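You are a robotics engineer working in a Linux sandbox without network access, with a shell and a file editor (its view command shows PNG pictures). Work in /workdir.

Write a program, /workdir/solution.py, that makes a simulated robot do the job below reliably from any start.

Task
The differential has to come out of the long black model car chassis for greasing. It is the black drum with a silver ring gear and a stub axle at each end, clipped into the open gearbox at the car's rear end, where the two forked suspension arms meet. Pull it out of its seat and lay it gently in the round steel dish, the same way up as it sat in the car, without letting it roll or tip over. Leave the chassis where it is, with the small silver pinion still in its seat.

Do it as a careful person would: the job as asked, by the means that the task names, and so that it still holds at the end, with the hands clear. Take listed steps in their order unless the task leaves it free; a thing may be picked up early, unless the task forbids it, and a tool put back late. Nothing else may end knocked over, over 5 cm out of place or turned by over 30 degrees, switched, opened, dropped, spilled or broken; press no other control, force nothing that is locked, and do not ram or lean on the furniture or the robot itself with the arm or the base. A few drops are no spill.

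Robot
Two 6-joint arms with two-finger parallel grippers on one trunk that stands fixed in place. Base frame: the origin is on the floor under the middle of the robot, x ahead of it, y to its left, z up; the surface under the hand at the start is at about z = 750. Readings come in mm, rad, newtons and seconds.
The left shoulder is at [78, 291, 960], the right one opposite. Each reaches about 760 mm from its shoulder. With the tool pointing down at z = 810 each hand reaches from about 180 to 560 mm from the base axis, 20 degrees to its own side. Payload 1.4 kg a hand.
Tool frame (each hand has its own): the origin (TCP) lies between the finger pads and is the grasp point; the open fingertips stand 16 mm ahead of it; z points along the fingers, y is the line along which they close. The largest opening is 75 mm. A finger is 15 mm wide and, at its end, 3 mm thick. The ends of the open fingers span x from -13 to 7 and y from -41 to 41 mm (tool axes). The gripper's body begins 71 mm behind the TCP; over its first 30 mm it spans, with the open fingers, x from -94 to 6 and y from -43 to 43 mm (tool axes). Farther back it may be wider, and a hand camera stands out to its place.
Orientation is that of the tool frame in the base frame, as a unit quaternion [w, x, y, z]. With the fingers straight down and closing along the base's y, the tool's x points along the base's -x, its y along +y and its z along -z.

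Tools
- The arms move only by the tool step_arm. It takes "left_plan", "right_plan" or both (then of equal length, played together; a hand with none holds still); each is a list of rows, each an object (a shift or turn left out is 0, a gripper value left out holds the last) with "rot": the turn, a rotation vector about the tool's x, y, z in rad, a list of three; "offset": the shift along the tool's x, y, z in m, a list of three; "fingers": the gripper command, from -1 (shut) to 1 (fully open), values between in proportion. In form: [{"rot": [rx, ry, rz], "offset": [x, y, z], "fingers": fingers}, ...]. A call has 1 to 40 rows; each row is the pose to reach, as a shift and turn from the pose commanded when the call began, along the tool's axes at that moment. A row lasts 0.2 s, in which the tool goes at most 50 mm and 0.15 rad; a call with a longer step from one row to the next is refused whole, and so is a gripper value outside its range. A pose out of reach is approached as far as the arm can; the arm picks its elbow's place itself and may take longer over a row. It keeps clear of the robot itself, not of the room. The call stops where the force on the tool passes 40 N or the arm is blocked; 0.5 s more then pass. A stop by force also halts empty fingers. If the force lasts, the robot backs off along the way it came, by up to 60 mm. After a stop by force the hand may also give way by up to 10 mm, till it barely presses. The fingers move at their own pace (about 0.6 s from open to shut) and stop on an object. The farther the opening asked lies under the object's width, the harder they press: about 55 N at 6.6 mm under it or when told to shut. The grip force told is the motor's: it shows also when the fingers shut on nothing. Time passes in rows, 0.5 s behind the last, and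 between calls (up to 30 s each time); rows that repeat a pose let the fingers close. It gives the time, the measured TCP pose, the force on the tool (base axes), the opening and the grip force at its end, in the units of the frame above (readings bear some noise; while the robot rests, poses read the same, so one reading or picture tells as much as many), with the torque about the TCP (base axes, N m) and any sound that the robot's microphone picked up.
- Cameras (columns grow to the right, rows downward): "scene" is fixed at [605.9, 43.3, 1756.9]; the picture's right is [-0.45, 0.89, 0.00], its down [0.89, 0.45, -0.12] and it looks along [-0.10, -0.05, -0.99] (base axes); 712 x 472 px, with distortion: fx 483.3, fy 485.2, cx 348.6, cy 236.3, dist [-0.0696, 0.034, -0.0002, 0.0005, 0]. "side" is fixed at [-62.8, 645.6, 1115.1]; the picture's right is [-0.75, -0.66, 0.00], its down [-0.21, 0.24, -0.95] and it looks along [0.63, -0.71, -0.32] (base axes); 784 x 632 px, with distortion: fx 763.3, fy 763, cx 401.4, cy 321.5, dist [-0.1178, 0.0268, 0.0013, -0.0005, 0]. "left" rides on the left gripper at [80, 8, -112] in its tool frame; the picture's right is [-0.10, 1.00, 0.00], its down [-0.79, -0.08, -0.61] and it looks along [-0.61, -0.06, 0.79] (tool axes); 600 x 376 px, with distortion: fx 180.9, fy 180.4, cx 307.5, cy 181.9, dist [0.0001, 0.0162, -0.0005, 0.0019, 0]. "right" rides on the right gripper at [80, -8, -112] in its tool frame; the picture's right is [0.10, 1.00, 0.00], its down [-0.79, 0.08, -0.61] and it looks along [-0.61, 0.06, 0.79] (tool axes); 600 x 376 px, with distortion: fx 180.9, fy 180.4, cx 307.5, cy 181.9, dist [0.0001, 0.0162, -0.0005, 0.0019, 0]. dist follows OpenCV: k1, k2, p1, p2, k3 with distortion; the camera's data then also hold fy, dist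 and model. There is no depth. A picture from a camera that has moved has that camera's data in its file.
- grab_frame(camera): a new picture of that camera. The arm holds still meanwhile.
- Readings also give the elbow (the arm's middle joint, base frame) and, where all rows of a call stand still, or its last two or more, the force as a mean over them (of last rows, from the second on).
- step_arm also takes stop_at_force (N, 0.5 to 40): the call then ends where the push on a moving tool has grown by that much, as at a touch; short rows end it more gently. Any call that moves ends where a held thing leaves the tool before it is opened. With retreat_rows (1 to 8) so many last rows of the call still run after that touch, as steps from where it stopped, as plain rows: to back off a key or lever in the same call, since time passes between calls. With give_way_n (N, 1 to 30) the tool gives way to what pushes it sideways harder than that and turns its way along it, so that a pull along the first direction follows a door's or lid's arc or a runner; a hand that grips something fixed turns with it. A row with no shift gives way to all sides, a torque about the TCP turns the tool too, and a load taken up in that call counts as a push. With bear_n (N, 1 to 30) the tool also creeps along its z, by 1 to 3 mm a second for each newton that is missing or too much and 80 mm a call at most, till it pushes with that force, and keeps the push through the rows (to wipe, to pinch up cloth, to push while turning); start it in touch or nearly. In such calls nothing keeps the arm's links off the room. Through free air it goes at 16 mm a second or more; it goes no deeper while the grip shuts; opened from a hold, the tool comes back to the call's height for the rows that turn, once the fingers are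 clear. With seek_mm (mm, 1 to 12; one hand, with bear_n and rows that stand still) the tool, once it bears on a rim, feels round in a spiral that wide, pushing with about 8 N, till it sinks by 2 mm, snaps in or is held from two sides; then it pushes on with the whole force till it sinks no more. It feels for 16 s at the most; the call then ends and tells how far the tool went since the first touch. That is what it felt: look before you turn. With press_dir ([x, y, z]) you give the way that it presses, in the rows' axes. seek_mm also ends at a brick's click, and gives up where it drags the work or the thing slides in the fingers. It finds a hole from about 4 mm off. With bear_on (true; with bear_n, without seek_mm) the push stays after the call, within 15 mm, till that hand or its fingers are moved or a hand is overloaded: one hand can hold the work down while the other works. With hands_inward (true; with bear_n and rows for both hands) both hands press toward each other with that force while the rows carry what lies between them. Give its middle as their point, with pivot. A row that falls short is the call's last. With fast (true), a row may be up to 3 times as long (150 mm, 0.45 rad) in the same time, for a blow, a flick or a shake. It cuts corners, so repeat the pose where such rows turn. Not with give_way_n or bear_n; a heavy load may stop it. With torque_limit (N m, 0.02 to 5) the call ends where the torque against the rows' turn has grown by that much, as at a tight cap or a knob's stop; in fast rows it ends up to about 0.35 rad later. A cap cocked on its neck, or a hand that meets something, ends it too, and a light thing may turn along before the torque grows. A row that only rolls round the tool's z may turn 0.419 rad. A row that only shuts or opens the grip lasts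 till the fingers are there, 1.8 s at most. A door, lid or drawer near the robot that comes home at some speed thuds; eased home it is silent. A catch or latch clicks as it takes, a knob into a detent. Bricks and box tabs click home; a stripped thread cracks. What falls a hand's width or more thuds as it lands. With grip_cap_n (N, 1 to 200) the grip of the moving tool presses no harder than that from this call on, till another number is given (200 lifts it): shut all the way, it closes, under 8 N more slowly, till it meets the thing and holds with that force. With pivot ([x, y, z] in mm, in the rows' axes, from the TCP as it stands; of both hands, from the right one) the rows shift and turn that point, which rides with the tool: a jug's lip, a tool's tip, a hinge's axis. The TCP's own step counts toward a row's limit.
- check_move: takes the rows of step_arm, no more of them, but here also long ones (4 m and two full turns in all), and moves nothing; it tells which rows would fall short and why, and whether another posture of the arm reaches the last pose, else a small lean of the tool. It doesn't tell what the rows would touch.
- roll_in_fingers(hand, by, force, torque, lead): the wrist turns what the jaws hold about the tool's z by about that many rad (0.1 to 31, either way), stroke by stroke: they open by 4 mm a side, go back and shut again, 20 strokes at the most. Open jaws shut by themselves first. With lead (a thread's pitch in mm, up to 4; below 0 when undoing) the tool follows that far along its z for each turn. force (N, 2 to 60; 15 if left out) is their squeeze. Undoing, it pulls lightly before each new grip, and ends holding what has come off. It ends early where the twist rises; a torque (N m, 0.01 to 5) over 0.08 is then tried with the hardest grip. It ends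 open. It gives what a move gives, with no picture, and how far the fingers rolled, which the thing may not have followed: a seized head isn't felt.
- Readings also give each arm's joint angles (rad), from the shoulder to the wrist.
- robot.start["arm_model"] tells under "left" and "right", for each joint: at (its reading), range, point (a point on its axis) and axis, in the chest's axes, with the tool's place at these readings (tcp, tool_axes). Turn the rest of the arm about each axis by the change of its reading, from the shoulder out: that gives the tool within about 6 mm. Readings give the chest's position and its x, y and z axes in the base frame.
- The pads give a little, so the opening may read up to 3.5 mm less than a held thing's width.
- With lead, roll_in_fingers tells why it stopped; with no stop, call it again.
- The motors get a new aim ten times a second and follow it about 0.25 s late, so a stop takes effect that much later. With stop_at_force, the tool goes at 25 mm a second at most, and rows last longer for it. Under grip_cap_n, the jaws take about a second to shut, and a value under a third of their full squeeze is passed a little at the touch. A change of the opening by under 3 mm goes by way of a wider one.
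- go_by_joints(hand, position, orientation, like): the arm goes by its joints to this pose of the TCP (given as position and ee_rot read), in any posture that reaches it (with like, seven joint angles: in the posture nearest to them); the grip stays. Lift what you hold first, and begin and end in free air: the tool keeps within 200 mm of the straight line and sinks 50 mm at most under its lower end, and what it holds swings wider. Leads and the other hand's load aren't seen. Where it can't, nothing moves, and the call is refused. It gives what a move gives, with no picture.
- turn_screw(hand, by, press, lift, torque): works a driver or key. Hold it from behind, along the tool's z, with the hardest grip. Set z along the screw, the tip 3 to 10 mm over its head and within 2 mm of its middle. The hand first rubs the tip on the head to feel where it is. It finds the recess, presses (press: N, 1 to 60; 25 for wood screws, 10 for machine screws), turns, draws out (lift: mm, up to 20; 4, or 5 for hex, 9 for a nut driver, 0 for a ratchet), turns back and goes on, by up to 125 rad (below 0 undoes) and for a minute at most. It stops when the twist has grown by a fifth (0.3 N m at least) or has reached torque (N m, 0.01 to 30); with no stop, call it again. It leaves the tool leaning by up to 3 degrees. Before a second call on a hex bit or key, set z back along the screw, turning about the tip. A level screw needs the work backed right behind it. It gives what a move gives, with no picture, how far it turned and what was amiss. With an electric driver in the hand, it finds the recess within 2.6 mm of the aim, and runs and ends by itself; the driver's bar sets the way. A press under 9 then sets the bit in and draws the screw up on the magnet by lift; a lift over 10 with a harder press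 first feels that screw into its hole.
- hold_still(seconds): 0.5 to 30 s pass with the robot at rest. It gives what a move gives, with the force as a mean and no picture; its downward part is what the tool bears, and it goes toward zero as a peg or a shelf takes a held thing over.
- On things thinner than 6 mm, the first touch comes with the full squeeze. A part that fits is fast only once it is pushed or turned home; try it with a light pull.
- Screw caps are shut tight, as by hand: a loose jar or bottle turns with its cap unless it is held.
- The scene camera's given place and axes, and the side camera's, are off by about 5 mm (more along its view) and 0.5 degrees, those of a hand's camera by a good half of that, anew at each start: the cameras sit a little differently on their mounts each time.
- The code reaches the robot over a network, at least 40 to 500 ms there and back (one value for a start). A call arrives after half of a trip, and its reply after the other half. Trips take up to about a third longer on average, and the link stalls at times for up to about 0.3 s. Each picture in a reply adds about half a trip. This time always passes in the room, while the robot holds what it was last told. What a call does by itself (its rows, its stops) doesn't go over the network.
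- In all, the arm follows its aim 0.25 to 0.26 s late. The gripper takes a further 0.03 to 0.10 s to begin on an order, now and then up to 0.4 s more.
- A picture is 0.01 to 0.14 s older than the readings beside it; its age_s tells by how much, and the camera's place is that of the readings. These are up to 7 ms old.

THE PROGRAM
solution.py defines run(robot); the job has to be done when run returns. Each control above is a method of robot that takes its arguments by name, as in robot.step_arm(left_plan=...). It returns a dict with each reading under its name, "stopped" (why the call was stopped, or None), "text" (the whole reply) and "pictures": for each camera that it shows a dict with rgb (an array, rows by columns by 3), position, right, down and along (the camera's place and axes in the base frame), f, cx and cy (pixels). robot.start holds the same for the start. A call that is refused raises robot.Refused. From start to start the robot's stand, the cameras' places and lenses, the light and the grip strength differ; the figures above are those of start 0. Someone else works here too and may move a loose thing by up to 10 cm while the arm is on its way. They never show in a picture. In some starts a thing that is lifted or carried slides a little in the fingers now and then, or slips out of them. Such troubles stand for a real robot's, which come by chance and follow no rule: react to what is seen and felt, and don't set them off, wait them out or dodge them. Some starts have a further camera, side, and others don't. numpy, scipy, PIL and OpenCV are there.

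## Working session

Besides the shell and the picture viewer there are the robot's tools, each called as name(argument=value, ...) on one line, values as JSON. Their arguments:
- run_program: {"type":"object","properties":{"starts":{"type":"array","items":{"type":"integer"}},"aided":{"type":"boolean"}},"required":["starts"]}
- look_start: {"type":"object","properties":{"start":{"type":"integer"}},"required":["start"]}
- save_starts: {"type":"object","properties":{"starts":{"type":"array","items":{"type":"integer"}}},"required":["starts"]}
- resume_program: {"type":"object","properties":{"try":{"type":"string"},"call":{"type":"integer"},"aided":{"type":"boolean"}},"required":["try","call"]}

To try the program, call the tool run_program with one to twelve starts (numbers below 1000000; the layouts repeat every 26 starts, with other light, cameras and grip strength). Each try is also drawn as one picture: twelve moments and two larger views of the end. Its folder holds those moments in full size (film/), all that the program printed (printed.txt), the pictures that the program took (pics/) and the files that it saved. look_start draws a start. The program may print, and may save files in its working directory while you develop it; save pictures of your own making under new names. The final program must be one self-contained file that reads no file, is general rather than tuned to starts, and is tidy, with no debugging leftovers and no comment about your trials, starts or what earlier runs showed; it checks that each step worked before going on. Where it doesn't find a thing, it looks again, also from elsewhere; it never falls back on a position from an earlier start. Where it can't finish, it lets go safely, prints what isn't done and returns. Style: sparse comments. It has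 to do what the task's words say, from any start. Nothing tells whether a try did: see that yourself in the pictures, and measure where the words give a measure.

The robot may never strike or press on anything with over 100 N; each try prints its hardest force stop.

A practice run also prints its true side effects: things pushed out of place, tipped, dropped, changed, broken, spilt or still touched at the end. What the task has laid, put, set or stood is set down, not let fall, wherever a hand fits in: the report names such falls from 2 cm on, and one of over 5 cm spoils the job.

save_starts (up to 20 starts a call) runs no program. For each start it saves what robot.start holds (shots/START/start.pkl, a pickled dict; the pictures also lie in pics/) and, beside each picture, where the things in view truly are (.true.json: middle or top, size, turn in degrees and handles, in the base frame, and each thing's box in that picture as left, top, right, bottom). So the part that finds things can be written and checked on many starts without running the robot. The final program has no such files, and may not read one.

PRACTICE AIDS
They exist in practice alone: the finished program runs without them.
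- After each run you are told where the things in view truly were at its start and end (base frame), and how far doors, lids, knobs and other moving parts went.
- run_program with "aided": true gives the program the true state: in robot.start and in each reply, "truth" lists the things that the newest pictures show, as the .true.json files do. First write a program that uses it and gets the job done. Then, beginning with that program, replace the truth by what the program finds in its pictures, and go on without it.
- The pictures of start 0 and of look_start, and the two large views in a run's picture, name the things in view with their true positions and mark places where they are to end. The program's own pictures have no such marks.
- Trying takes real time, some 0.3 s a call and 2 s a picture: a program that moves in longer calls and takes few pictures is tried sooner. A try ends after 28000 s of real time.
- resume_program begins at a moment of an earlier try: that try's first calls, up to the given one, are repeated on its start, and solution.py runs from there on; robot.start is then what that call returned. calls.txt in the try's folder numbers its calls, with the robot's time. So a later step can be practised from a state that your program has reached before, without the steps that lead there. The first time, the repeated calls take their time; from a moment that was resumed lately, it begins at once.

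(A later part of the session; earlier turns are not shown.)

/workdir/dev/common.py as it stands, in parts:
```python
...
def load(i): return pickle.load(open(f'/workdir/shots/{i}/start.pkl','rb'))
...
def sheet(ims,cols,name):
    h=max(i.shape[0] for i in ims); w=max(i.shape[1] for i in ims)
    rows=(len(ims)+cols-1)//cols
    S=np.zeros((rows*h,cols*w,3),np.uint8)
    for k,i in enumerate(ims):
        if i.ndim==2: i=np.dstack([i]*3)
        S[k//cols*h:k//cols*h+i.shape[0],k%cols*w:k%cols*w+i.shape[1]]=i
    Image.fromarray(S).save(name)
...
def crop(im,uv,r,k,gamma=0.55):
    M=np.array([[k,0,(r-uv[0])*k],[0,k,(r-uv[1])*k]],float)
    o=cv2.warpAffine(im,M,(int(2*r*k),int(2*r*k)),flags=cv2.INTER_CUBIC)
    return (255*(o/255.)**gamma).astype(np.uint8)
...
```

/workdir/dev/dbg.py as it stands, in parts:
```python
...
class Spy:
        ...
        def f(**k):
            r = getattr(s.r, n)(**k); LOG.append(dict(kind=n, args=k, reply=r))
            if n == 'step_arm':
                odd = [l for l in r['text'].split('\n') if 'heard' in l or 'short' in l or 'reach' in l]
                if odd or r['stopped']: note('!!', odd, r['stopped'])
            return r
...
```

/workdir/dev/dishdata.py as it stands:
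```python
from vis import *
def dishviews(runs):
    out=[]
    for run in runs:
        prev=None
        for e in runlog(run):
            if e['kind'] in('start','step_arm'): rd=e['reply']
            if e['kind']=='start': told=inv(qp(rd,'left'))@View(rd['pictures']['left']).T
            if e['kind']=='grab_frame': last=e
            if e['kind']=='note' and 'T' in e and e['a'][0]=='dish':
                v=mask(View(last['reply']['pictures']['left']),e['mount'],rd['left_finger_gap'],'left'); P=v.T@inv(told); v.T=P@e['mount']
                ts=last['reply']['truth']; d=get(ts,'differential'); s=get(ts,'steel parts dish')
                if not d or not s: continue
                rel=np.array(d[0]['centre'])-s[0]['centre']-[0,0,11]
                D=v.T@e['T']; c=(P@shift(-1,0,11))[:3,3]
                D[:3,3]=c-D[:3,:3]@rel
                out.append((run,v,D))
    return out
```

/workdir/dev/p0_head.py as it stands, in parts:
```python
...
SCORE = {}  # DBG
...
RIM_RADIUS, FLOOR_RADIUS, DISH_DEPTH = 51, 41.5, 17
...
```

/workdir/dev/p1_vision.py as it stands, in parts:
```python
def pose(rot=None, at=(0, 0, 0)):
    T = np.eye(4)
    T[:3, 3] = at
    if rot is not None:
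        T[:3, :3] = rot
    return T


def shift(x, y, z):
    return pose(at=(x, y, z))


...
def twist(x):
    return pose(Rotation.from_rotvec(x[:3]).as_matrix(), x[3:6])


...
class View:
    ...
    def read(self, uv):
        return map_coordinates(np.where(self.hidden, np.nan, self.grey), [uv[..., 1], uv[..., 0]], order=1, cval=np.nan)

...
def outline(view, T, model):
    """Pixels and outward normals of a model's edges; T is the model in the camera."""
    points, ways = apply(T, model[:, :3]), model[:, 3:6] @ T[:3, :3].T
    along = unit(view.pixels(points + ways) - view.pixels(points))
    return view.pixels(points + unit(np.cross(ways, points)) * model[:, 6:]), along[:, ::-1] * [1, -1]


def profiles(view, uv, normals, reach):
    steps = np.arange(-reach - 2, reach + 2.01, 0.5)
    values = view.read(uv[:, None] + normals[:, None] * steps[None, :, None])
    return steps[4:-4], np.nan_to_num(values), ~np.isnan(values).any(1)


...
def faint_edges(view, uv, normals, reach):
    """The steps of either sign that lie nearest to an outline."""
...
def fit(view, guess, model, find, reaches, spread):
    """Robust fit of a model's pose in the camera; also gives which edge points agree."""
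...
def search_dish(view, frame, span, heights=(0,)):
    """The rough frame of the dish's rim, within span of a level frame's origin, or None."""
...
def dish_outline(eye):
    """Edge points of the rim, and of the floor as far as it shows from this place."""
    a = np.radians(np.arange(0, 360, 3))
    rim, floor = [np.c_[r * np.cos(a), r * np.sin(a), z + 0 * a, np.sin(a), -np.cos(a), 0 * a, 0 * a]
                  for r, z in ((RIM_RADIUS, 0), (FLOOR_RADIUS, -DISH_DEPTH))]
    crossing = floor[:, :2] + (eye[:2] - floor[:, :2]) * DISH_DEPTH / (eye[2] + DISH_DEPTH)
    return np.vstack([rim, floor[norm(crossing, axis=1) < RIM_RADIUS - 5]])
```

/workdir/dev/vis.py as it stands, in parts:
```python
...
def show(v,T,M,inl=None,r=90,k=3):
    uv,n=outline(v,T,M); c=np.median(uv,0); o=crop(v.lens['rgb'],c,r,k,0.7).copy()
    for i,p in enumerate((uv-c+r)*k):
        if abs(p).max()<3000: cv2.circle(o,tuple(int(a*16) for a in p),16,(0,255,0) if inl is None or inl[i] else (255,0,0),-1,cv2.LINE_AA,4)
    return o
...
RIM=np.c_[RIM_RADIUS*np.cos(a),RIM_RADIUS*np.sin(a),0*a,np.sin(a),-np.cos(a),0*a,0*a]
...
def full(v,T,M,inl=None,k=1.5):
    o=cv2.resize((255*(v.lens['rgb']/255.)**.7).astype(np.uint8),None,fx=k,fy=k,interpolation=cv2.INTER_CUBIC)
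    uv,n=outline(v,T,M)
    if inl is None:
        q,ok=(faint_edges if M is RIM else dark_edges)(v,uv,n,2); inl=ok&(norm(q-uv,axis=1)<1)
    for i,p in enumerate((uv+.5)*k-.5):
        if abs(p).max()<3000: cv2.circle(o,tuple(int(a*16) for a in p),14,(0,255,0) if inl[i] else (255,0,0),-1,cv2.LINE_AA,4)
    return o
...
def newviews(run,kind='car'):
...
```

```bash
cd /workdir/dev; cat > t.py <<'E'
from vis import *
vs=newviews('015_start9','dish')
ims=[]
for run,cam,v,T in vs:
    M=dish_outline(inv(T)[:3,3])
    uv,n=outline(v,T,M); q,ok=faint_edges(v,uv,n,2)
    ims.append(full(v,T,M,ok&(norm(q-uv,axis=1)<1),1.4))
sheet(ims,2,'a.png')
E
python3 t.py
```

```text
(no output)
```

View /workdir/dev/a.png

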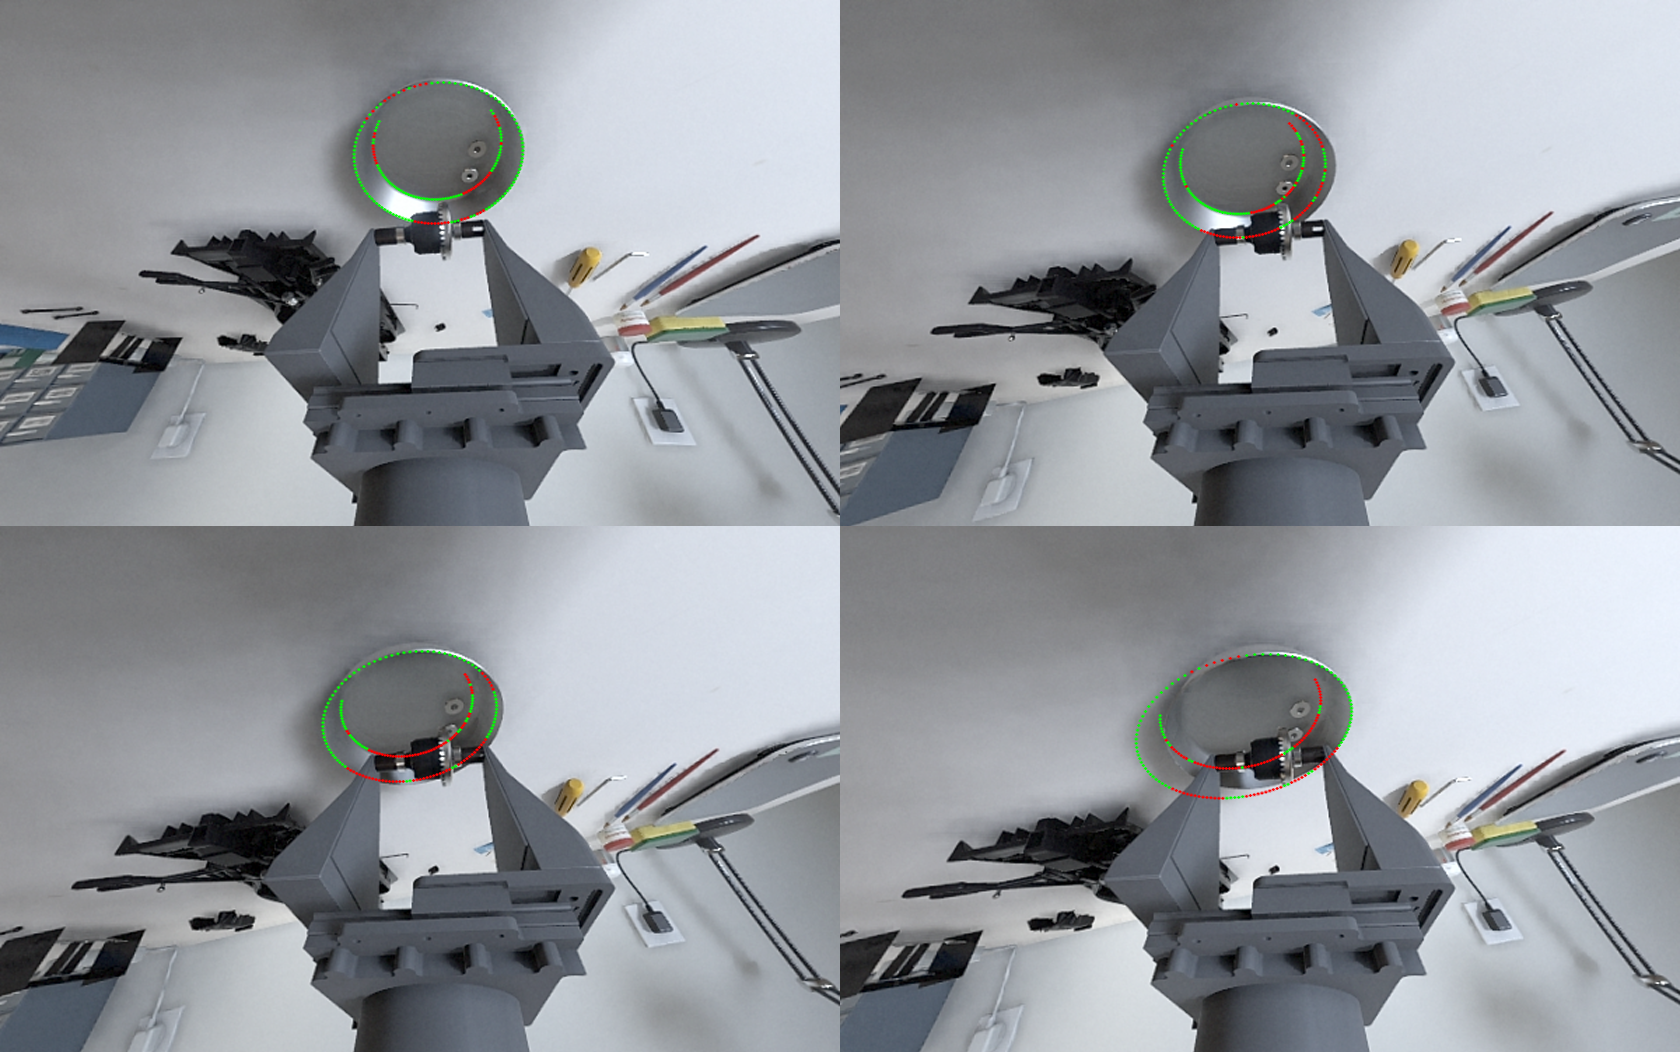

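```bash
cd /workdir/dev; cat > t.py <<'E'
from dishdata import *
runs=['010_start0','014_start1','014_start2','014_start3','015_start5','015_start6','015_start7','015_start8','015_start9','015_start10','015_start11']
vs=dishviews(runs); pickle.dump(vs,open('dishviews.pkl','wb'))
ims=[]; seen=set()
for run,v,D in vs:
    if run in seen: continue
    seen.add(run)
    uv,n=outline(v,inv(v.T)@D,RIM); c=uv.mean(0)
    ims.append(crop(v.lens['rgb'],c,75,2.8,0.8))
sheet(ims,4,'a.png'); print(len(vs))
E
python3 t.py; cd ..; for r in 010_start0 014_start1 014_start2 014_start3 015_start5 015_start6 015_start8 015_start10 015_start11; do echo $r; grep -E " dish | lower" runs/$r/notes.txt | awk '/dish 0/{print; next} {l=$0} END{print l}' | cut -c1-150; done
```

```text
62
010_start0

014_start1
52.4 dish 0.54 0.49 [2.1, 5.6, 55.6] [-0.1, 2.0, 0.0, -2.2, -5.1, -3.4] 
54.3 dish 0.48 0.4 [-5.5, 2.4, 37.7] [1.2, 1.3, -0.0, -0.1, -0.2, -1.7] 
56.7 dish 0.46 0.42 [-0.5, 2.9, 24.5] [1.2, 0.7, -0.0, -0.2, 0.9, -0.2] 
58.8 dish 0.44 0.43 [-0.4, 2.4, 13.5] [0.5, 0.2, 0.0, -0.7, 1.1, 0.5] 
66.6 dish 0.45 0.4 [1.5, 3.8, 10.0] [0.3, 0.0, 0.0, 0.5, 0.4, -0.7] 
72.4 dish 0.58 0.61 [-4.8, 0.7, 57.5] [0.5, 0.5, -0.0, 1.6, -2.9, 1.1] 
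66.6 lower 1.34 2 [('steel', [281.0, 200.0, 760.0], -90.0, 0), ('diffe', [287.0, 199.0, 769.0], -149.0, 11)]
014_start2

014_start3
64.2 dish 0.56 0.56 [-12.2, -8.9, 59.0] [-2.7, 3.8, 0.0, 4.1, 6.4, -7.5] 
66.5 dish 0.53 0.57 [1.1, 1.0, 38.3] [-0.2, 0.8, -0.0, -1.8, 0.2, 3.3] 
69.2 dish 0.46 0.45 [-1.5, 2.6, 23.0] [0.3, 1.1, 0.0, -0.9, 0.1, 0.5] 
71.5 dish 0.46 0.45 [-4.7, 3.2, 16.7] [0.8, 0.8, -0.0, 1.1, -0.7, -0.9] 
79.6 dish 0.47 0.44 [-3.8, 2.8, 11.7] [0.8, 0.7, -0.0, -0.2, 0.7, -0.6] 
86.6 dish 0.65 0.76 [-8.8, 2.1, 59.7] [0.8, 0.8, -0.0, 1.8, -1.7, 0.4] 
79.6 lower 1.16 2 [('steel', [330.0, 250.0, 760.0], -90.0, 0), ('diffe', [330.0, 254.0, 769.0], -90.0, 9)]
015_start5
63.4 dish 0.61 0.7 [-7.5, -1.9, 58.0] [0.1, 1.7, -0.0, -0.2, 3.8, -6.2] 
65.5 dish 0.51 0.57 [-6.4, 3.9, 37.9] [0.4, 1.7, -0.0, -0.3, -0.5, 0.2] 
68.0 dish 0.46 0.52 [-4.2, 2.6, 24.2] [0.6, 0.8, -0.0, 0.5, -0.5, 0.1] 
70.4 dish 0.46 0.56 [-2.2, 1.4, 17.4] [0.3, 0.6, -0.0, 0.3, -0.1, 0.2] 
78.6 dish 0.46 0.48 [-2.4, 1.4, 11.6] [0.1, 0.9, 0.0, 0.8, 0.5, -0.8] 
85.5 dish 0.68 0.74 [-6.8, 0.4, 58.9] [-0.4, 0.8, -0.0, -0.9, 0.3, 0.5] 
78.6 lower 1.54 2 [('steel', [330.0, 200.0, 760.0], -90.0, 0), ('diffe', [334.0, 203.0, 769.0], -90.0, 10)]
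015_start6
52.9 dish 0.54 0.55 [-3.5, -3.3, 54.1] [-0.4, -1.7, -0.0, 1.5, 2.5, -3.9] 
54.7 dish 0.49 0.5 [-1.0, 4.4, 38.8] [-0.8, -0.5, -0.0, 0.4, -0.6, -0.7] 
57.1 dish 0.43 0.41 [-4.1, 4.7, 20.7] [0.8, 0.4, 0.0, -0.2, -1.0, 0.4] 
58.9 dish 0.45 0.48 [-1.6, 3.5, 14.1] [0.9, 1.1, 0.0, 0.3, -0.6, -0.4] 
69.0 dish 0.46 0.46 [0.8, 3.6, 10.5] [0.2, 0.7, 0.0, 0.7, 1.6, -0.8] 
75.2 dish 0.59 0.72 [-5.3, 5.7, 49.7] [2.2, 1.1, 0.0, -0.5, -1.8, 2.3] 
69.0 lower 2.31 6 [('steel', [331.0, 250.0, 760.0], -90.0, 0), ('diffe', [336.0, 255.0, 769.0], -90.0, 9)]
015_start8
56.2 dish 0.48 0.54 [-5.2, -0.5, 51.0] [0.9, 0.3, 0.0, 1.3, 2.4, -4.3] 
58.2 dish 0.41 0.46 [-4.5, 7.2, 37.2] [1.3, 0.9, -0.0, -2.5, -2.0, -0.2] 
60.8 dish 0.38 0.42 [0.4, 1.8, 23.5] [1.1, 1.1, -0.0, 0.0, 0.5, -0.0] 
62.8 dish 0.39 0.42 [-1.0, 2.5, 21.7] [1.0, 0.9, -0.0, -0.1, 0.0, -0.3] 
64.9 dish 0.39 0.43 [-3.6, 3.3, 13.4] [1.0, 0.9, -0.0, 0.1, -0.5, -0.1] 
72.0 dish 0.44 0.4 [-4.4, 3.9, 8.6] [1.0, 1.1, 0.0, 0.1, 0.6, -0.4] 
78.1 dish 0.62 0.6 [-8.9, 3.7, 54.9] [-0.0, 1.4, 0.0, 0.7, -0.0, 0.8] 
72.0 lower 1.65 2 [('steel', [330.0, 200.0, 760.0], -90.0, 0), ('diffe', [331.0, 205.0, 769.0], -90.0, 9)]
015_start10
65.7 dish 0.59 0.54 [3.8, -10.1, 51.5] [-1.7, 2.1, 0.0, -4.7, 11.0, -1.4] 
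68.1 dish 0.48 0.36 [-6.1, 1.2, 37.2] [-2.1, 1.8, 0.0, -0.4, -2.7, -1.9] 
70.9 dish 0.46 0.37 [0.9, 3.9, 21.6] [-0.8, 1.8, 0.0, -1.9, 0.7, 2.8] 
73.4 dish 0.44 0.38 [-7.3, 7.2, 24.1] [2.4, 0.0, 0.0, 5.4, -3.8, -4.2] 
75.8 dish 0.44 0.41 [-6.0, 2.4, 21.3] [1.9, -0.1, -0.0, 1.0, -0.1, -0.1] 
78.0 dish 0.45 0.4 [-3.8, 3.1, 21.5] [2.2, 0.5, 0.0, -0.4, 0.1, 0.2] 
80.6 dish 0.44 0.42 [-0.0, 5.2, 15.3] [1.7, -0.2, 0.0, -0.2, 0.1, -0.3] 
89.0 dish 0.44 0.45 [1.6, 6.4, 9.9] [1.6, 0.0, -0.0, 0.1, 0.0, -0.5] 
96.1 dish 0.63 0.62 [-3.0, 0.8, 60.9] [1.7, 0.0, -0.0, 2.2, 1.8, 0.5] 
89.0 lower 1.36 2 [('steel', [280.0, 200.0, 760.0], -90.0, 0), ('diffe', [289.0, 198.0, 769.0], -150.0, 10)]
015_start11
67.3 dish 0.61 0.59 [-5.8, -9.2, 55.6] [-0.8, -0.5, 0.0, 5.9, 8.7, -4.4] 
69.4 dish 0.53 0.58 [-1.1, 5.1, 39.2] [0.5, 1.2, -0.0, -2.6, -1.1, -0.8] 
72.1 dish 0.49 0.58 [3.3, 2.8, 25.7] [1.4, 1.2, -0.0, -1.0, -0.1, -0.6] 
74.2 dish 0.47 0.5 [-1.0, 2.7, 22.3] [1.1, 1.5, -0.0, -0.3, -0.6, 0.1] 
76.3 dish 0.46 0.53 [-3.3, 2.9, 15.5] [1.1, 1.1, 0.0, -0.1, 0.1, 0.3] 
83.5 dish 0.47 0.49 [-2.6, 1.9, 10.6] [0.7, 1.0, 0.0, -0.5, 0.3, -0.7] 
89.9 dish 0.7 0.76 [-8.5, 0.9, 56.8] [0.7, 0.9, 0.0, 3.6, -1.5, 1.0] 
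83.5 lower 1.3 2 [('steel', [330.0, 200.0, 760.0], -90.0, 0), ('diffe', [330.0, 203.0, 769.0], -90.0, 10)]grep: runs/010_start0/notes.txt: No such file or directory
```

View /workdir/dev/a.png

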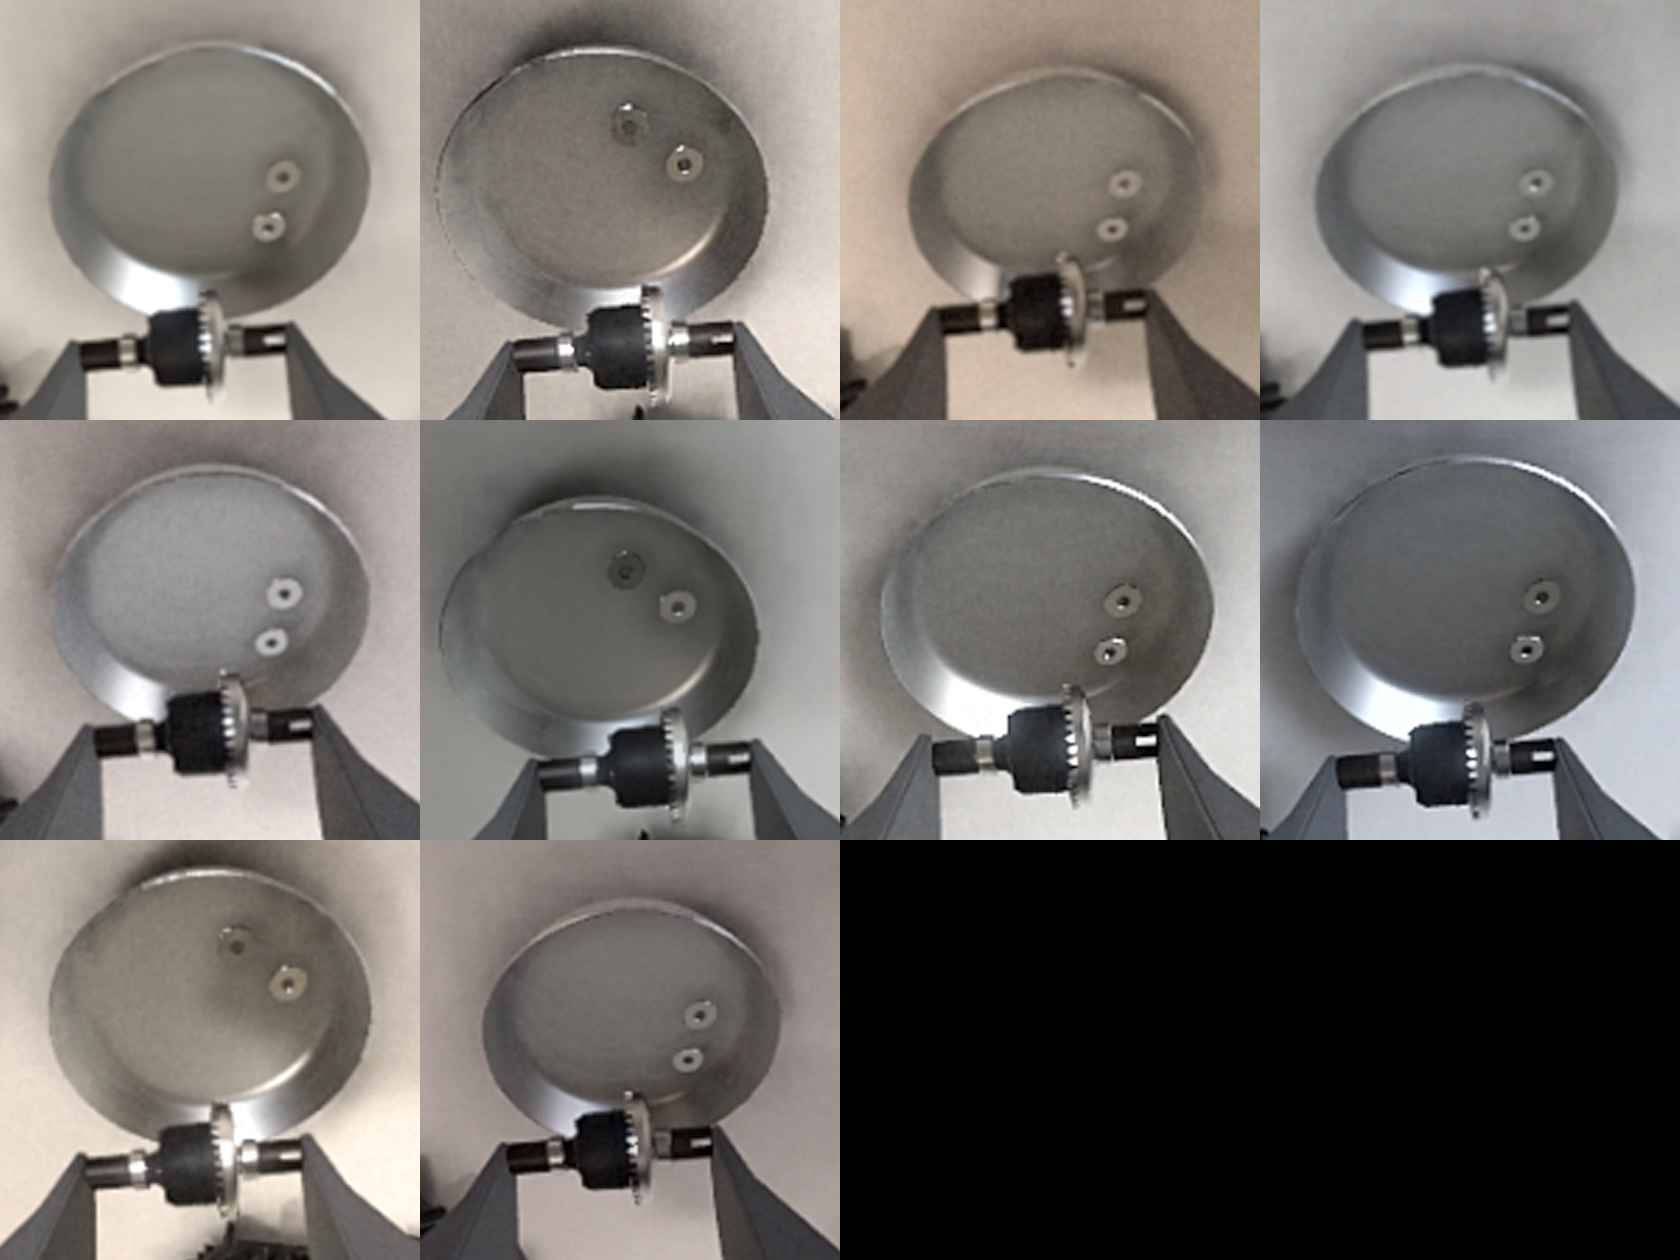

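```bash
cd /workdir/dev; cat > t.py <<'E'
from dishdata import *
import sys
vs=pickle.load(open('dishviews.pkl','rb'))
def crisp(thr,gapk):
  def crisp_edges(view, uv, normals, reach):
    steps, values, ok = profiles(view, uv, normals, reach+2)
    for along in (-2.5,-1.2,1.2,2.5):
        values = values + profiles(view, uv + along * normals[:, ::-1] * [1, -1], normals, reach+2)[1]
    values = np.log(np.maximum(values / (5 * view.white), 0.2))
    slope = values[:, 5:-3] - values[:, 3:-5]
    steps=steps[4:-4]
    sharp = np.abs(slope[:,4:-4]-(slope[:,:-8]+slope[:,8:])/2)
    sharp=np.minimum(sharp,np.abs(slope[:,4:-4]))
    best = (sharp * np.exp(-0.5 * (steps / reach) ** 2)).argmax(1)
    ok &= (sharp[np.arange(len(uv)), best] > thr) & (best > 0) & (best < len(steps) - 1)
    return uv + normals * steps[best][:, None], ok & (values.min(1) > np.log(0.25))
  return crisp_edges
rng=np.random.default_rng(0)
def trial(find,rimonly,label):
    print(label); E=[];prev=None
    for run,v,D in vs:
        found=search_dish(v,D@shift(*rng.normal(0,2,3)),40,range(-24,25,6)); sc=SCORE['dish']
        if found is None: found=D@shift(*rng.normal(0,4,3))
        near=inv(v.T)@found
        guesses=[pose(near[:3,:3],near[:3,3]*s+[x,y,0]) for s in (.9,.95,1,1.05,1.1) for x,y in ((0,0),(-3,0),(3,0),(0,-3),(0,3))]
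        M=RIM if rimonly else dish_outline(inv(near)[:3,3])
        F=sorted([fit(v,g,M,find,(5,4,3,3,2,2),[.03,.03,1e-4,10,10,10]) for g in guesses],key=lambda f:-f[1].sum())
        T,a=F[0]; other=[f[1].sum() for f in F if norm(f[0][:3,3]-T[:3,3])>4]
        e=(inv(D)@v.T@T)[:3,3]; E.append(e)
        if run!=prev: print('\n',run,end=' ')
        prev=run; print(np.round(e).astype(int),a.sum(),other[0] if other else '-',end=' | ')
    E=np.array(E); print('\n',np.median(E,0),np.std(E,0))
trial(crisp(0.015,0),1,'crisp rim')
E
time python3 t.py
```

```text
crisp rim

 010_start0 [-1  0 -3] 101 45 | [ 0 -1 -3] 83 49 | [-1  0 -3] 87 44 | [ 0  0 -3] 73 41 | [-1 -1 -3] 82 56 | 
 014_start1 [ 0 -9  0] 68 58 | [ 1 -1 -6] 47 39 | [-8 -9  1] 39 35 | [-1 -4 -1] 78 65 | [ 0 -6 -2] 66 52 | [ -6  -1 -41] 56 51 | 
 014_start3 [ 2  3 -1] 76 74 | [-1  0 -4] 75 58 | [-3  1 -2] 70 63 | [ 0  0 -5] 68 50 | [-1  0 -4] 66 54 | [ -7  -1 -30] 29 23 | 
 015_start5 [ 1 -1 -2] 86 60 | [ 2  0 -3] 79 51 | [ 1  0 -3] 82 54 | [ 1  0 -2] 85 61 | [ 1  0 -4] 77 42 | [  5  -3 -51] 111 69 | 
 015_start6 [-4 -1 -1] 68 67 | [  1  -2 -11] 63 62 | [-1 -1 -2] 84 66 | [ 0 -1 -2] 72 53 | [-1  0 -3] 66 53 | [ -1  -8 -37] 74 52 | 
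 015_start7 [ 5 -8  0] 57 51 | [ 1 -3 -2] 68 54 | [-1 -5 -2] 78 42 | [  5  -2 -18] 37 35 | [ 2 -8 -3] 80 53 | [  6  -5 -51] 85 59 | 
 015_start8 [ 1 -1 -1] 79 72 | [ 1 -1  0] 75 53 | [-4 -3  3] 55 47 | [-3 -2  4] 59 54 | [ 0 -1  0] 76 55 | [ 0  0 -1] 68 54 | [ -8 -11 -31] 60 42 | 
 015_start9 [-1 -2 -1] 88 70 | [-3  0 -1] 80 57 | [-6 -2  3] 65 56 | [-2  0 -2] 73 65 | 
 015_start10 [-8  1 -1] 72 62 | [ 15   4 -21] 42 41 | [ 7 -4 -2] 76 44 | [ 6 -2 -2] 57 39 | [ 0  0 -2] 52 35 | [ 3 -2 -2] 85 30 | [ 3 -7 -2] 80 59 | [  3 -10  -2] 80 61 | [-29  -8   5] 15 14 | 
 015_start11 [-2  1 -1] 82 69 | [-2  0 -3] 75 57 | [-1  0 -3] 83 51 | [-2  0 -2] 81 64 | [-3  0 -2] 80 45 | [-3  0 -3] 73 34 | [  1  -5 -48] 92 71 | 
 [-0.4 -0.7 -2.2] [ 5.3  3.2 13.2]
real	0m30.473s
user	0m30.288s
sys	0m0.384s
```

```bash
cd /workdir/dev; cat > t.py <<'E'
from dishdata import *
vs=pickle.load(open('dishviews.pkl','rb'))
ims=[]
for run,k in (('015_start10',1),('015_start10',4),('015_start9',2),('015_start8',3),('015_start7',3),('014_start1',2)):
    _,v,D=[x for x in vs if x[0]==run][k]
    uv,n=outline(v,inv(v.T)@D,RIM); c=uv.mean(0)
    ims.append(crop(v.lens['rgb'],c,90,2.3,0.8))
    L=np.log(np.maximum(v.grey/v.white,.2)); H=cv2.GaussianBlur(L,(0,0),.5)-cv2.GaussianBlur(L,(0,0),2)
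    ims.append(crop(np.clip(128+H*2000,0,255).astype(np.uint8),c,90,2.3,1))
sheet(ims,4,'a.png')
E
python3 t.py
```

```text
(no output)
```

View /workdir/dev/a.png

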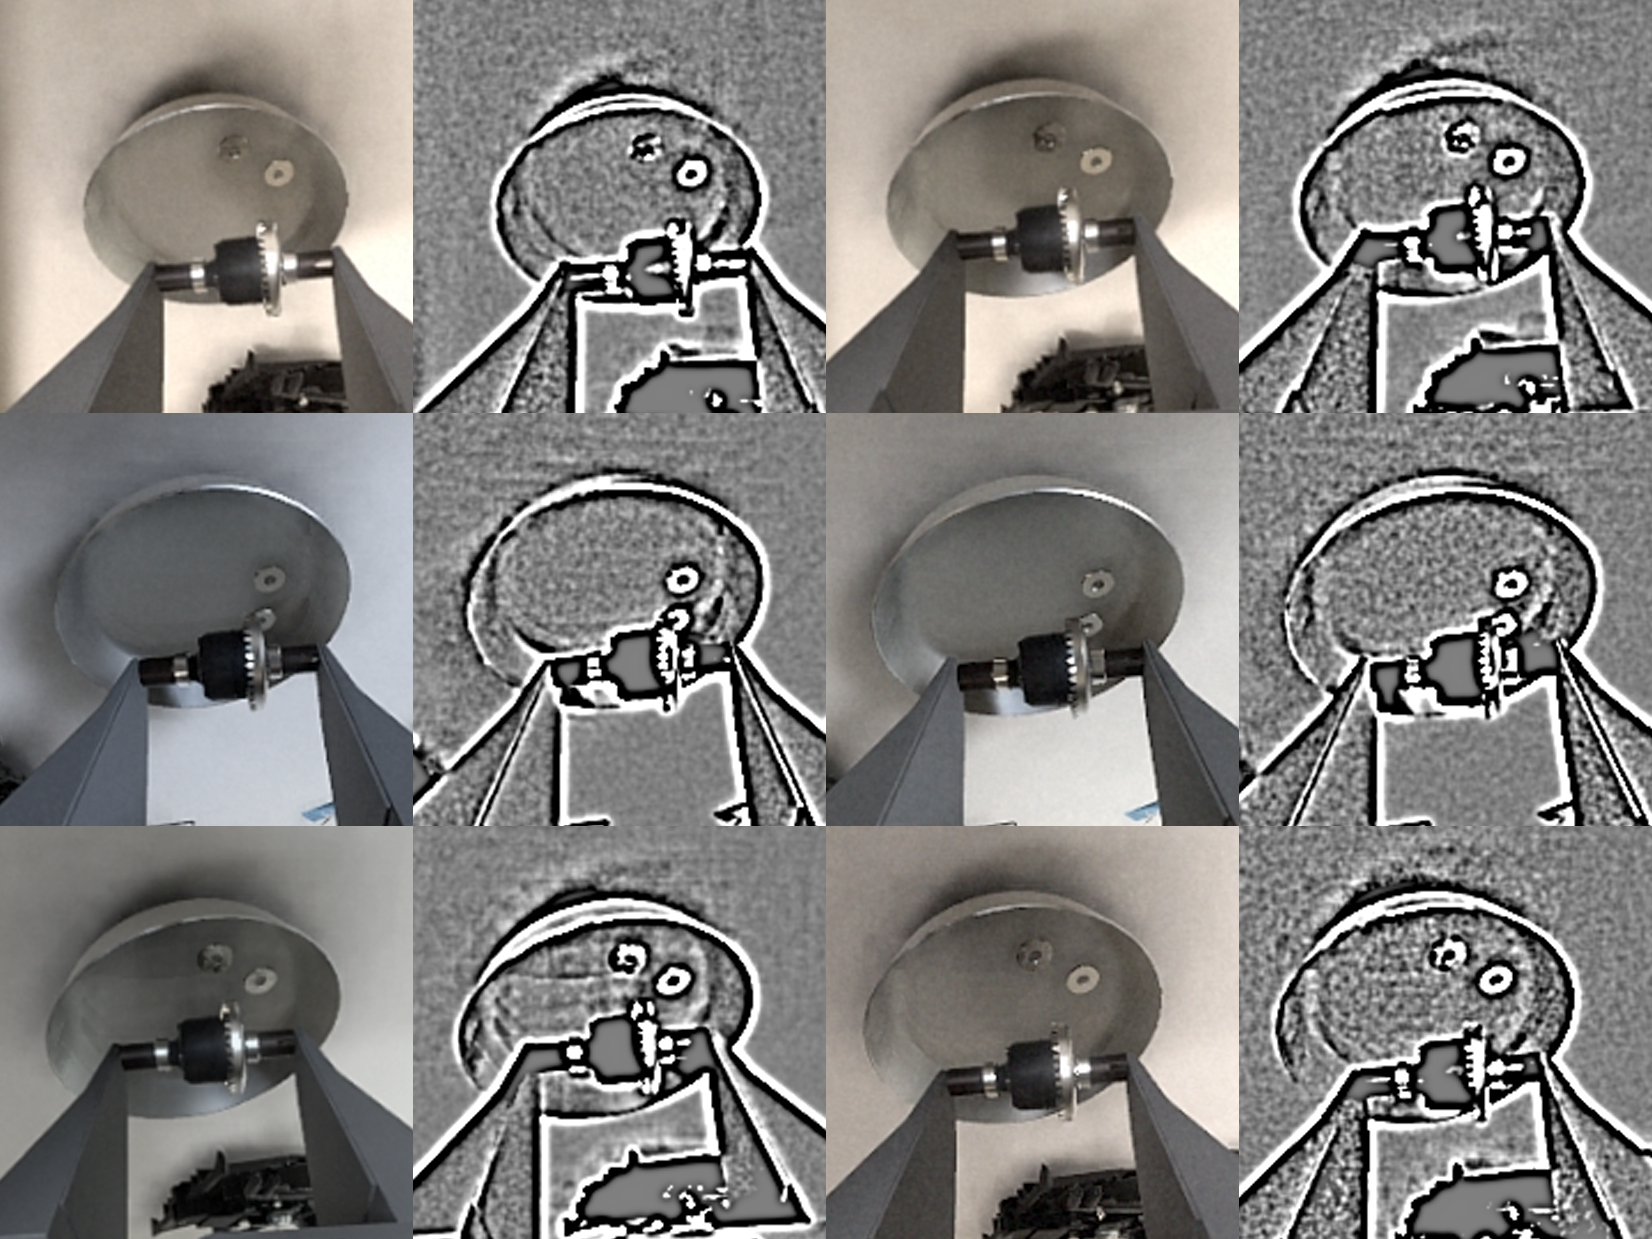

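```bash
cd /workdir/dev; cat > dishfn.py <<'E'
from dishdata import *
from scipy.ndimage import gaussian_filter1d
FOOT=[43,-19]
def dish_model(eye):
    a = np.radians(np.arange(0, 360, 3))
    rim, foot = [np.c_[r * np.cos(a), r * np.sin(a), z + 0 * a, np.sin(a), -np.cos(a), 0 * a, 0 * a] for r, z in ((RIM_RADIUS, 0), FOOT)]
    crossing = foot[:, :2] + (eye[:2] - foot[:, :2]) * FOOT[1] / (FOOT[1] - eye[2])
    return np.vstack([rim, foot[norm(crossing, axis=1) > RIM_RADIUS + 1]])
EPS=0.008
def crispness(view, uv, normals, reach):
    steps = np.arange(-reach, reach + 0.1, 0.5)
    across = uv[:, None] + normals[:, None] * steps[None, :, None]
    values = np.mean([view.read(across + d * (normals[:, ::-1] * [1, -1])[:, None]) for d in (-2, -0.7, 0.7, 2)], 0)
    slope = np.nan_to_num(np.gradient(np.log(np.maximum(values / view.white, 0.12)), 0.5, axis=1))
    return slope ** 2 / (slope ** 2 + 4 * gaussian_filter1d(np.abs(slope), 6) ** 2 + EPS ** 2)
def sweep(view, guess, model, spread, reach=30):
    rng = np.random.default_rng(0)
    spread = np.array(spread,float)
    swarm = rng.normal(size=(20000, 6))
    x=np.zeros(6)
    for jitter, blur in ((0.25, 3), (0.12, 2), (0.06, 1), (0.03,0.5), (0, 0.5)):
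        uv, normals = outline(view, guess @ twist(x * spread), model)
        moves = np.array([((outline(view, guess @ twist((x + e) * spread), model)[0] - uv) * normals).sum(1) * 10 for e in np.eye(6) / 10])
        table = gaussian_filter1d(crispness(view, uv, normals, reach), blur)
        cells = np.clip(np.round(2 * ((swarm - x) @ moves + reach)).astype(int), 0, 4 * reach)
        score = table[np.arange(len(uv)), cells].sum(1) /120
        order = np.argsort(0.002 * (swarm ** 2).sum(1) - score)
        x = swarm[order[0]]
        swarm = np.repeat(swarm[order[:200]], 40, 0) + jitter * rng.normal(size=(8000, 6))
    return guess @ twist(x * spread), score[order[0]]
E
cat > t.py <<'E'
from dishfn import *
vs=pickle.load(open('dishviews.pkl','rb'))
# logged fits as the guess
ref=[]
for run in dict.fromkeys(r for r,_,_ in vs):
    ref+= [T for _,_,_,T in newviews(run,'dish')]
print(len(ref),len(vs))
rng=np.random.default_rng(0); prev=None; out=[]
for (run,v,D),T0 in zip(vs,ref):
    if run!=prev: print('\n',run); first=None
    prev=run; res=[]
    for k in range(3):
        g=T0@twist(np.r_[rng.normal(0,.015,2),0,rng.normal(0,4,3)])
        T,s=sweep(v,g,dish_model(inv(g)[:3,3]),[.025,.025,0,6,6,6]); res.append((T,s))
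    T,s=max(res,key=lambda r:r[1]); W=v.T@T; out.append((run,v,T))
    if first is None: first=W
    print('  ',(inv(first)@W)[:3,3],'vs log',(inv(T0)@T)[:3,3],'%.2f'%s,[ '%.1f/%.2f'%(norm(t[:3,3]-T[:3,3]),x) for t,x in res])
pickle.dump(out,open('dishfits.pkl','wb'))
E
time python3 t.py
```

```text
62 62

 010_start0
   [0. 0. 0.] vs log [ 1.4 -0.5 -0.9] 0.56 ['0.0/0.56', '0.4/0.55', '0.4/0.56']
   [-2.3 -2.2  0.1] vs log [ 0.9 -0.3 -0.5] 0.51 ['0.4/0.49', '0.0/0.51', '0.9/0.49']
   [-3.6 -2.6  1.1] vs log [-0.   0.2 -0.3] 0.54 ['0.3/0.52', '0.3/0.52', '0.0/0.54']
   [-4.3 -2.9  1.2] vs log [ 0.  -0.1 -0.1] 0.53 ['0.0/0.53', '0.7/0.50', '0.2/0.51']
   [-2.7 -1.4  0.4] vs log [ 0.6  0.1 -0.7] 0.53 ['0.6/0.52', '0.3/0.52', '0.0/0.53']

 014_start1
   [0. 0. 0.] vs log [ 0.2 -0.1  0.9] 0.57 ['0.3/0.56', '0.2/0.53', '0.0/0.57']
   [-0.6  0.2 -4.7] vs log [-0.3  0.3 -2.1] 0.53 ['0.2/0.52', '0.7/0.49', '0.0/0.53']
   [-0.9  0.6 -2.3] vs log [-0.4 -0.1  0.6] 0.55 ['0.5/0.53', '0.3/0.53', '0.0/0.55']
   [-1.1  1.8 -2.3] vs log [ 0.1 -0.   0.1] 0.55 ['0.0/0.55', '0.1/0.55', '0.2/0.54']
   [-0.9  2.2 -2.6] vs log [-0.2 -0.1  0.4] 0.55 ['0.0/0.55', '0.5/0.54', '0.4/0.53']
   [ 0.3 -0.4 -0.5] vs log [-0.6  0.3  1.3] 0.64 ['0.0/0.64', '1.3/0.64', '0.5/0.64']

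 014_start3
   [-0.  0.  0.] vs log [ 0.3 -0.1  0.6] 0.47 ['0.8/0.45', '0.0/0.47', '1.5/0.47']
   [-3. -0.  3.] vs log [-0.8 -0.   0.3] 0.47 ['0.4/0.46', '0.0/0.47', '1.0/0.46']
   [-5.6  0.6  5. ] vs log [-2.3  0.6  1.9] 0.47 ['1.5/0.46', '1.8/0.46', '0.0/0.47']
   [-5.7  0.5  4.9] vs log [-3.5  1.2  2.8] 0.49 ['0.3/0.48', '0.0/0.49', '1.3/0.46']
   [-2.4  0.3  1.2] vs log [-0.2 -0.  -0.4] 0.48 ['0.0/0.48', '0.7/0.48', '0.7/0.47']
   [ 0.6 -1.5  1. ] vs log [ 1.1 -0.1 -1. ] 0.63 ['0.3/0.62', '0.0/0.63', '0.3/0.61']

 015_start5
   [-0.  0.  0.] vs log [ 0.6 -0.2  0.4] 0.55 ['0.0/0.55', '0.9/0.52', '0.9/0.53']
   [-2.2 -0.  -0.1] vs log [-1.2  0.2  0.1] 0.46 ['0.9/0.46', '0.0/0.46', '0.5/0.44']
   [-0.1 -0.8 -0.3] vs log [ 0.3 -0.1 -0.2] 0.48 ['0.7/0.47', '0.1/0.47', '0.0/0.48']
   [-0.5 -1.   0.3] vs log [-0.4 -0.1  0.2] 0.50 ['0.4/0.49', '0.4/0.49', '0.0/0.50']
   [-0.2 -0.4 -0.3] vs log [-0.9 -0.1  0.4] 0.51 ['0.3/0.51', '0.0/0.51', '0.1/0.51']
   [ 1.1 -0.4 -1.3] vs log [ 1.3 -0.4 -1. ] 0.66 ['0.4/0.62', '1.5/0.59', '0.0/0.66']

 015_start6
   [0. 0. 0.] vs log [-0.  -0.8  0.8] 0.39 ['1.8/0.37', '0.0/0.39', '2.3/0.37']
   [-1.4 -0.7 -0.7] vs log [-1.8 -0.9  0.9] 0.43 ['0.0/0.43', '0.1/0.39', '1.0/0.39']
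   [-0.1 -0.8 -1.2] vs log [-0.3 -0.1 -0.1] 0.48 ['0.0/0.48', '0.9/0.45', '0.8/0.46']
   [ 0.6 -1.1 -1.6] vs log [ 0.1  0.2 -0.1] 0.47 ['0.0/0.47', '0.2/0.46', '0.3/0.46']
   [-0.  -0.5 -2.4] vs log [-1.3 -0.8  0. ] 0.49 ['0.0/0.49', '0.2/0.48', '0.8/0.49']
   [ 1.9 -0.8 -0.8] vs log [ 1.2  0.7 -0.8] 0.58 ['0.0/0.58', '0.2/0.50', '0.2/0.54']

 015_start7
   [-0. -0.  0.] vs log [0.  0.1 0.7] 0.53 ['0.5/0.51', '0.0/0.53', '0.2/0.51']
   [-1.   0.2 -4.4] vs log [-1.2  0.1 -1.1] 0.51 ['0.0/0.51', '1.0/0.49', '1.9/0.45']
   [-0.9  1.1 -2.8] vs log [-1.  -0.3  0.9] 0.53 ['0.0/0.53', '0.2/0.52', '0.2/0.51']
   [-0.2  1.9 -3.2] vs log [-0.3 -0.2  0.3] 0.54 ['0.1/0.53', '0.7/0.53', '0.0/0.54']
   [ 0.5  2.9 -4. ] vs log [-0.1 -0.1  0.1] 0.53 ['0.0/0.53', '0.2/0.53', '0.3/0.53']
   [ 0.7 -0.1 -2.2] vs log [0.1 0.  0.2] 0.66 ['0.7/0.62', '0.0/0.66', '0.5/0.61']

 015_start8
   [ 0.  0. -0.] vs log [ 0.1 -0.1  0.1] 0.56 ['0.0/0.56', '0.3/0.52', '0.3/0.51']
   [-5.1 -2.5  1.2] vs log [-2.5 -0.7  1.3] 0.50 ['0.0/0.50', '0.3/0.48', '1.2/0.46']
   [-2.4 -1.1 -0.5] vs log [ 0.3  0.2 -0.3] 0.51 ['0.2/0.49', '0.1/0.50', '0.0/0.51']
   [-2.4 -1.2 -0.6] vs log [ 0.3  0.1 -0.1] 0.50 ['0.0/0.50', '0.5/0.49', '0.8/0.49']
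   [-2.9 -1.8 -0.5] vs log [-0.2  0.   0.1] 0.55 ['0.0/0.55', '0.2/0.55', '0.4/0.54']
   [-2.5 -1.3 -1.1] vs log [ 0.1 -0.1 -0.1] 0.52 ['0.2/0.51', '0.0/0.52', '0.4/0.51']
   [-1.7 -1.3 -0.2] vs log [ 0.2 -0.  -0.1] 0.66 ['0.4/0.62', '0.0/0.66', '0.2/0.62']

 015_start9
   [0. 0. 0.] vs log [0.1 0.2 0.4] 0.58 ['0.0/0.58', '0.4/0.56', '0.9/0.54']
   [-1.1 -1.9 -1. ] vs log [-3.9  1.8  8.4] 0.50 ['0.5/0.46', '0.0/0.50', '0.4/0.47']
   [-2.  -2.  -0.8] vs log [-2.1  1.1  4.6] 0.52 ['0.0/0.52', '0.2/0.52', '0.2/0.50']
   [-7.7 -4.7  4.7] vs log [ 6.1  3.9 -7.3] 0.47 ['0.0/0.47', '0.7/0.47', '0.4/0.46']

 015_start10
   [0. 0. 0.] vs log [ 4.6 -2.8 -3.3] 0.55 ['0.3/0.52', '0.0/0.55', '0.1/0.54']
   [-0.1 -2.3  0.5] vs log [ 4.8 -2.5 -1. ] 0.49 ['0.3/0.49', '0.0/0.49', '0.5/0.45']
   [-0.9 -2.5  0. ] vs log [ 6.  -3.3 -4.2] 0.50 ['0.0/0.50', '0.3/0.49', '0.6/0.49']
   [-0.8 -3.  -0. ] vs log [ 0.6 -0.1 -0.1] 0.50 ['0.8/0.48', '0.0/0.50', '0.8/0.49']
   [-0.2 -3.2  0.3] vs log [ 0.1 -0.1  0.2] 0.53 ['0.4/0.53', '0.0/0.53', '0.1/0.53']
   [-0.6 -2.9  0.6] vs log [ 0.1 -0.   0.4] 0.54 ['0.3/0.51', '0.3/0.51', '0.0/0.54']
   [-0.5 -2.9 -0.3] vs log [ 0.3 -0.1 -0.2] 0.52 ['0.1/0.52', '0.0/0.52', '0.2/0.52']
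   [-0.5 -2.7 -0.6] vs log [ 0.3  0.1 -0.1] 0.51 ['0.3/0.50', '0.0/0.51', '0.4/0.51']
   [ 1.7 -1.   0.2] vs log [ 0.3 -0.1  0.3] 0.67 ['0.0/0.67', '0.9/0.63', '0.6/0.63']

 015_start11
   [0. 0. 0.] vs log [ 1.  -0.5 -0.7] 0.52 ['0.3/0.51', '0.4/0.51', '0.0/0.52']
   [-4.9 -0.4  0.6] vs log [-1.4  0.1  0.6] 0.53 ['0.2/0.51', '0.0/0.53', '0.4/0.53']
   [-4.7 -0.7 -0.6] vs log [-0.  -0.1 -0. ] 0.56 ['0.3/0.55', '0.4/0.54', '0.0/0.56']
   [-6.2 -0.6  0.4] vs log [-1.3  0.6  0.9] 0.54 ['0.9/0.53', '1.7/0.53', '0.0/0.54']
   [-5.9 -1.1  0.2] vs log [-0.8  0.1  0.4] 0.55 ['0.0/0.55', '0.4/0.54', '0.6/0.55']
   [-6.5 -0.9 -0.4] vs log [-0.9 -0.1  0.4] 0.57 ['0.0/0.57', '0.3/0.57', '0.7/0.55']
   [-1.4 -2.5 -0.6] vs log [ 0.6 -0.3 -0.6] 0.68 ['0.0/0.68', '0.2/0.64', '0.5/0.65']
real	0m14.716s
user	0m28.365s
sys	0m0.307s
```

```bash
cd /workdir/dev; cat > t.py <<'E'
from dishfn import *
import dishfn
out=pickle.load(open('dishfits.pkl','rb'))
# where does the foot show?
acc={}
for r in (41,42,43,44,45,46,47):
  for z in (-20,-18.5,-17,-15,-13):
    dishfn.FOOT[:]=r,z; s=[]
    for run,v,T in out:
        M=dish_model(inv(T)[:3,3])[120:]
        if len(M)>8: s.append(crispness(v,*outline(v,T,M),8)[:,16].mean())
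    print('%.2f(%d)'%(np.mean(s),len(s)),end=' ')
  print(r)
dishfn.FOOT[:]=43,-19
ims=[]
for run,k in (('014_start3',0),('014_start3',2),('014_start3',3),('014_start3',4),('015_start6',0),('015_start11',1),('015_start8',1),('014_start1',1)):
    _,v,T=[x for x in out if x[0]==run][k]
    ims.append(show(v,T,dish_model(inv(T)[:3,3])[::2],None,85,2.4))
sheet(ims,4,'a.png')
E
time python3 t.py
```

```text
0.07(42) 0.11(35) 0.11(21) 0.15(4) nan(0) 41
0.12(47) 0.07(43) 0.11(35) 0.10(15) nan(0) 42
0.21(56) 0.14(49) 0.07(43) 0.13(33) 0.13(10) 43
0.31(62) 0.22(58) 0.17(56) 0.07(43) 0.14(28) 44
0.22(62) 0.35(62) 0.24(61) 0.15(56) 0.09(43) 45
0.13(62) 0.15(62) 0.34(62) 0.24(62) 0.14(56) 46
0.16(62) 0.13(62) 0.11(62) 0.32(62) 0.24(62) 47
numpy/_core/fromnumeric.py:3860: RuntimeWarning: Mean of empty slice.
  return _methods._mean(a, axis=axis, dtype=dtype,
numpy/_core/_methods.py:144: RuntimeWarning: invalid value encountered in scalar divide
  ret = ret.dtype.type(ret / rcount)

real	0m2.837s
user	0m2.964s
sys	0m0.072s
```

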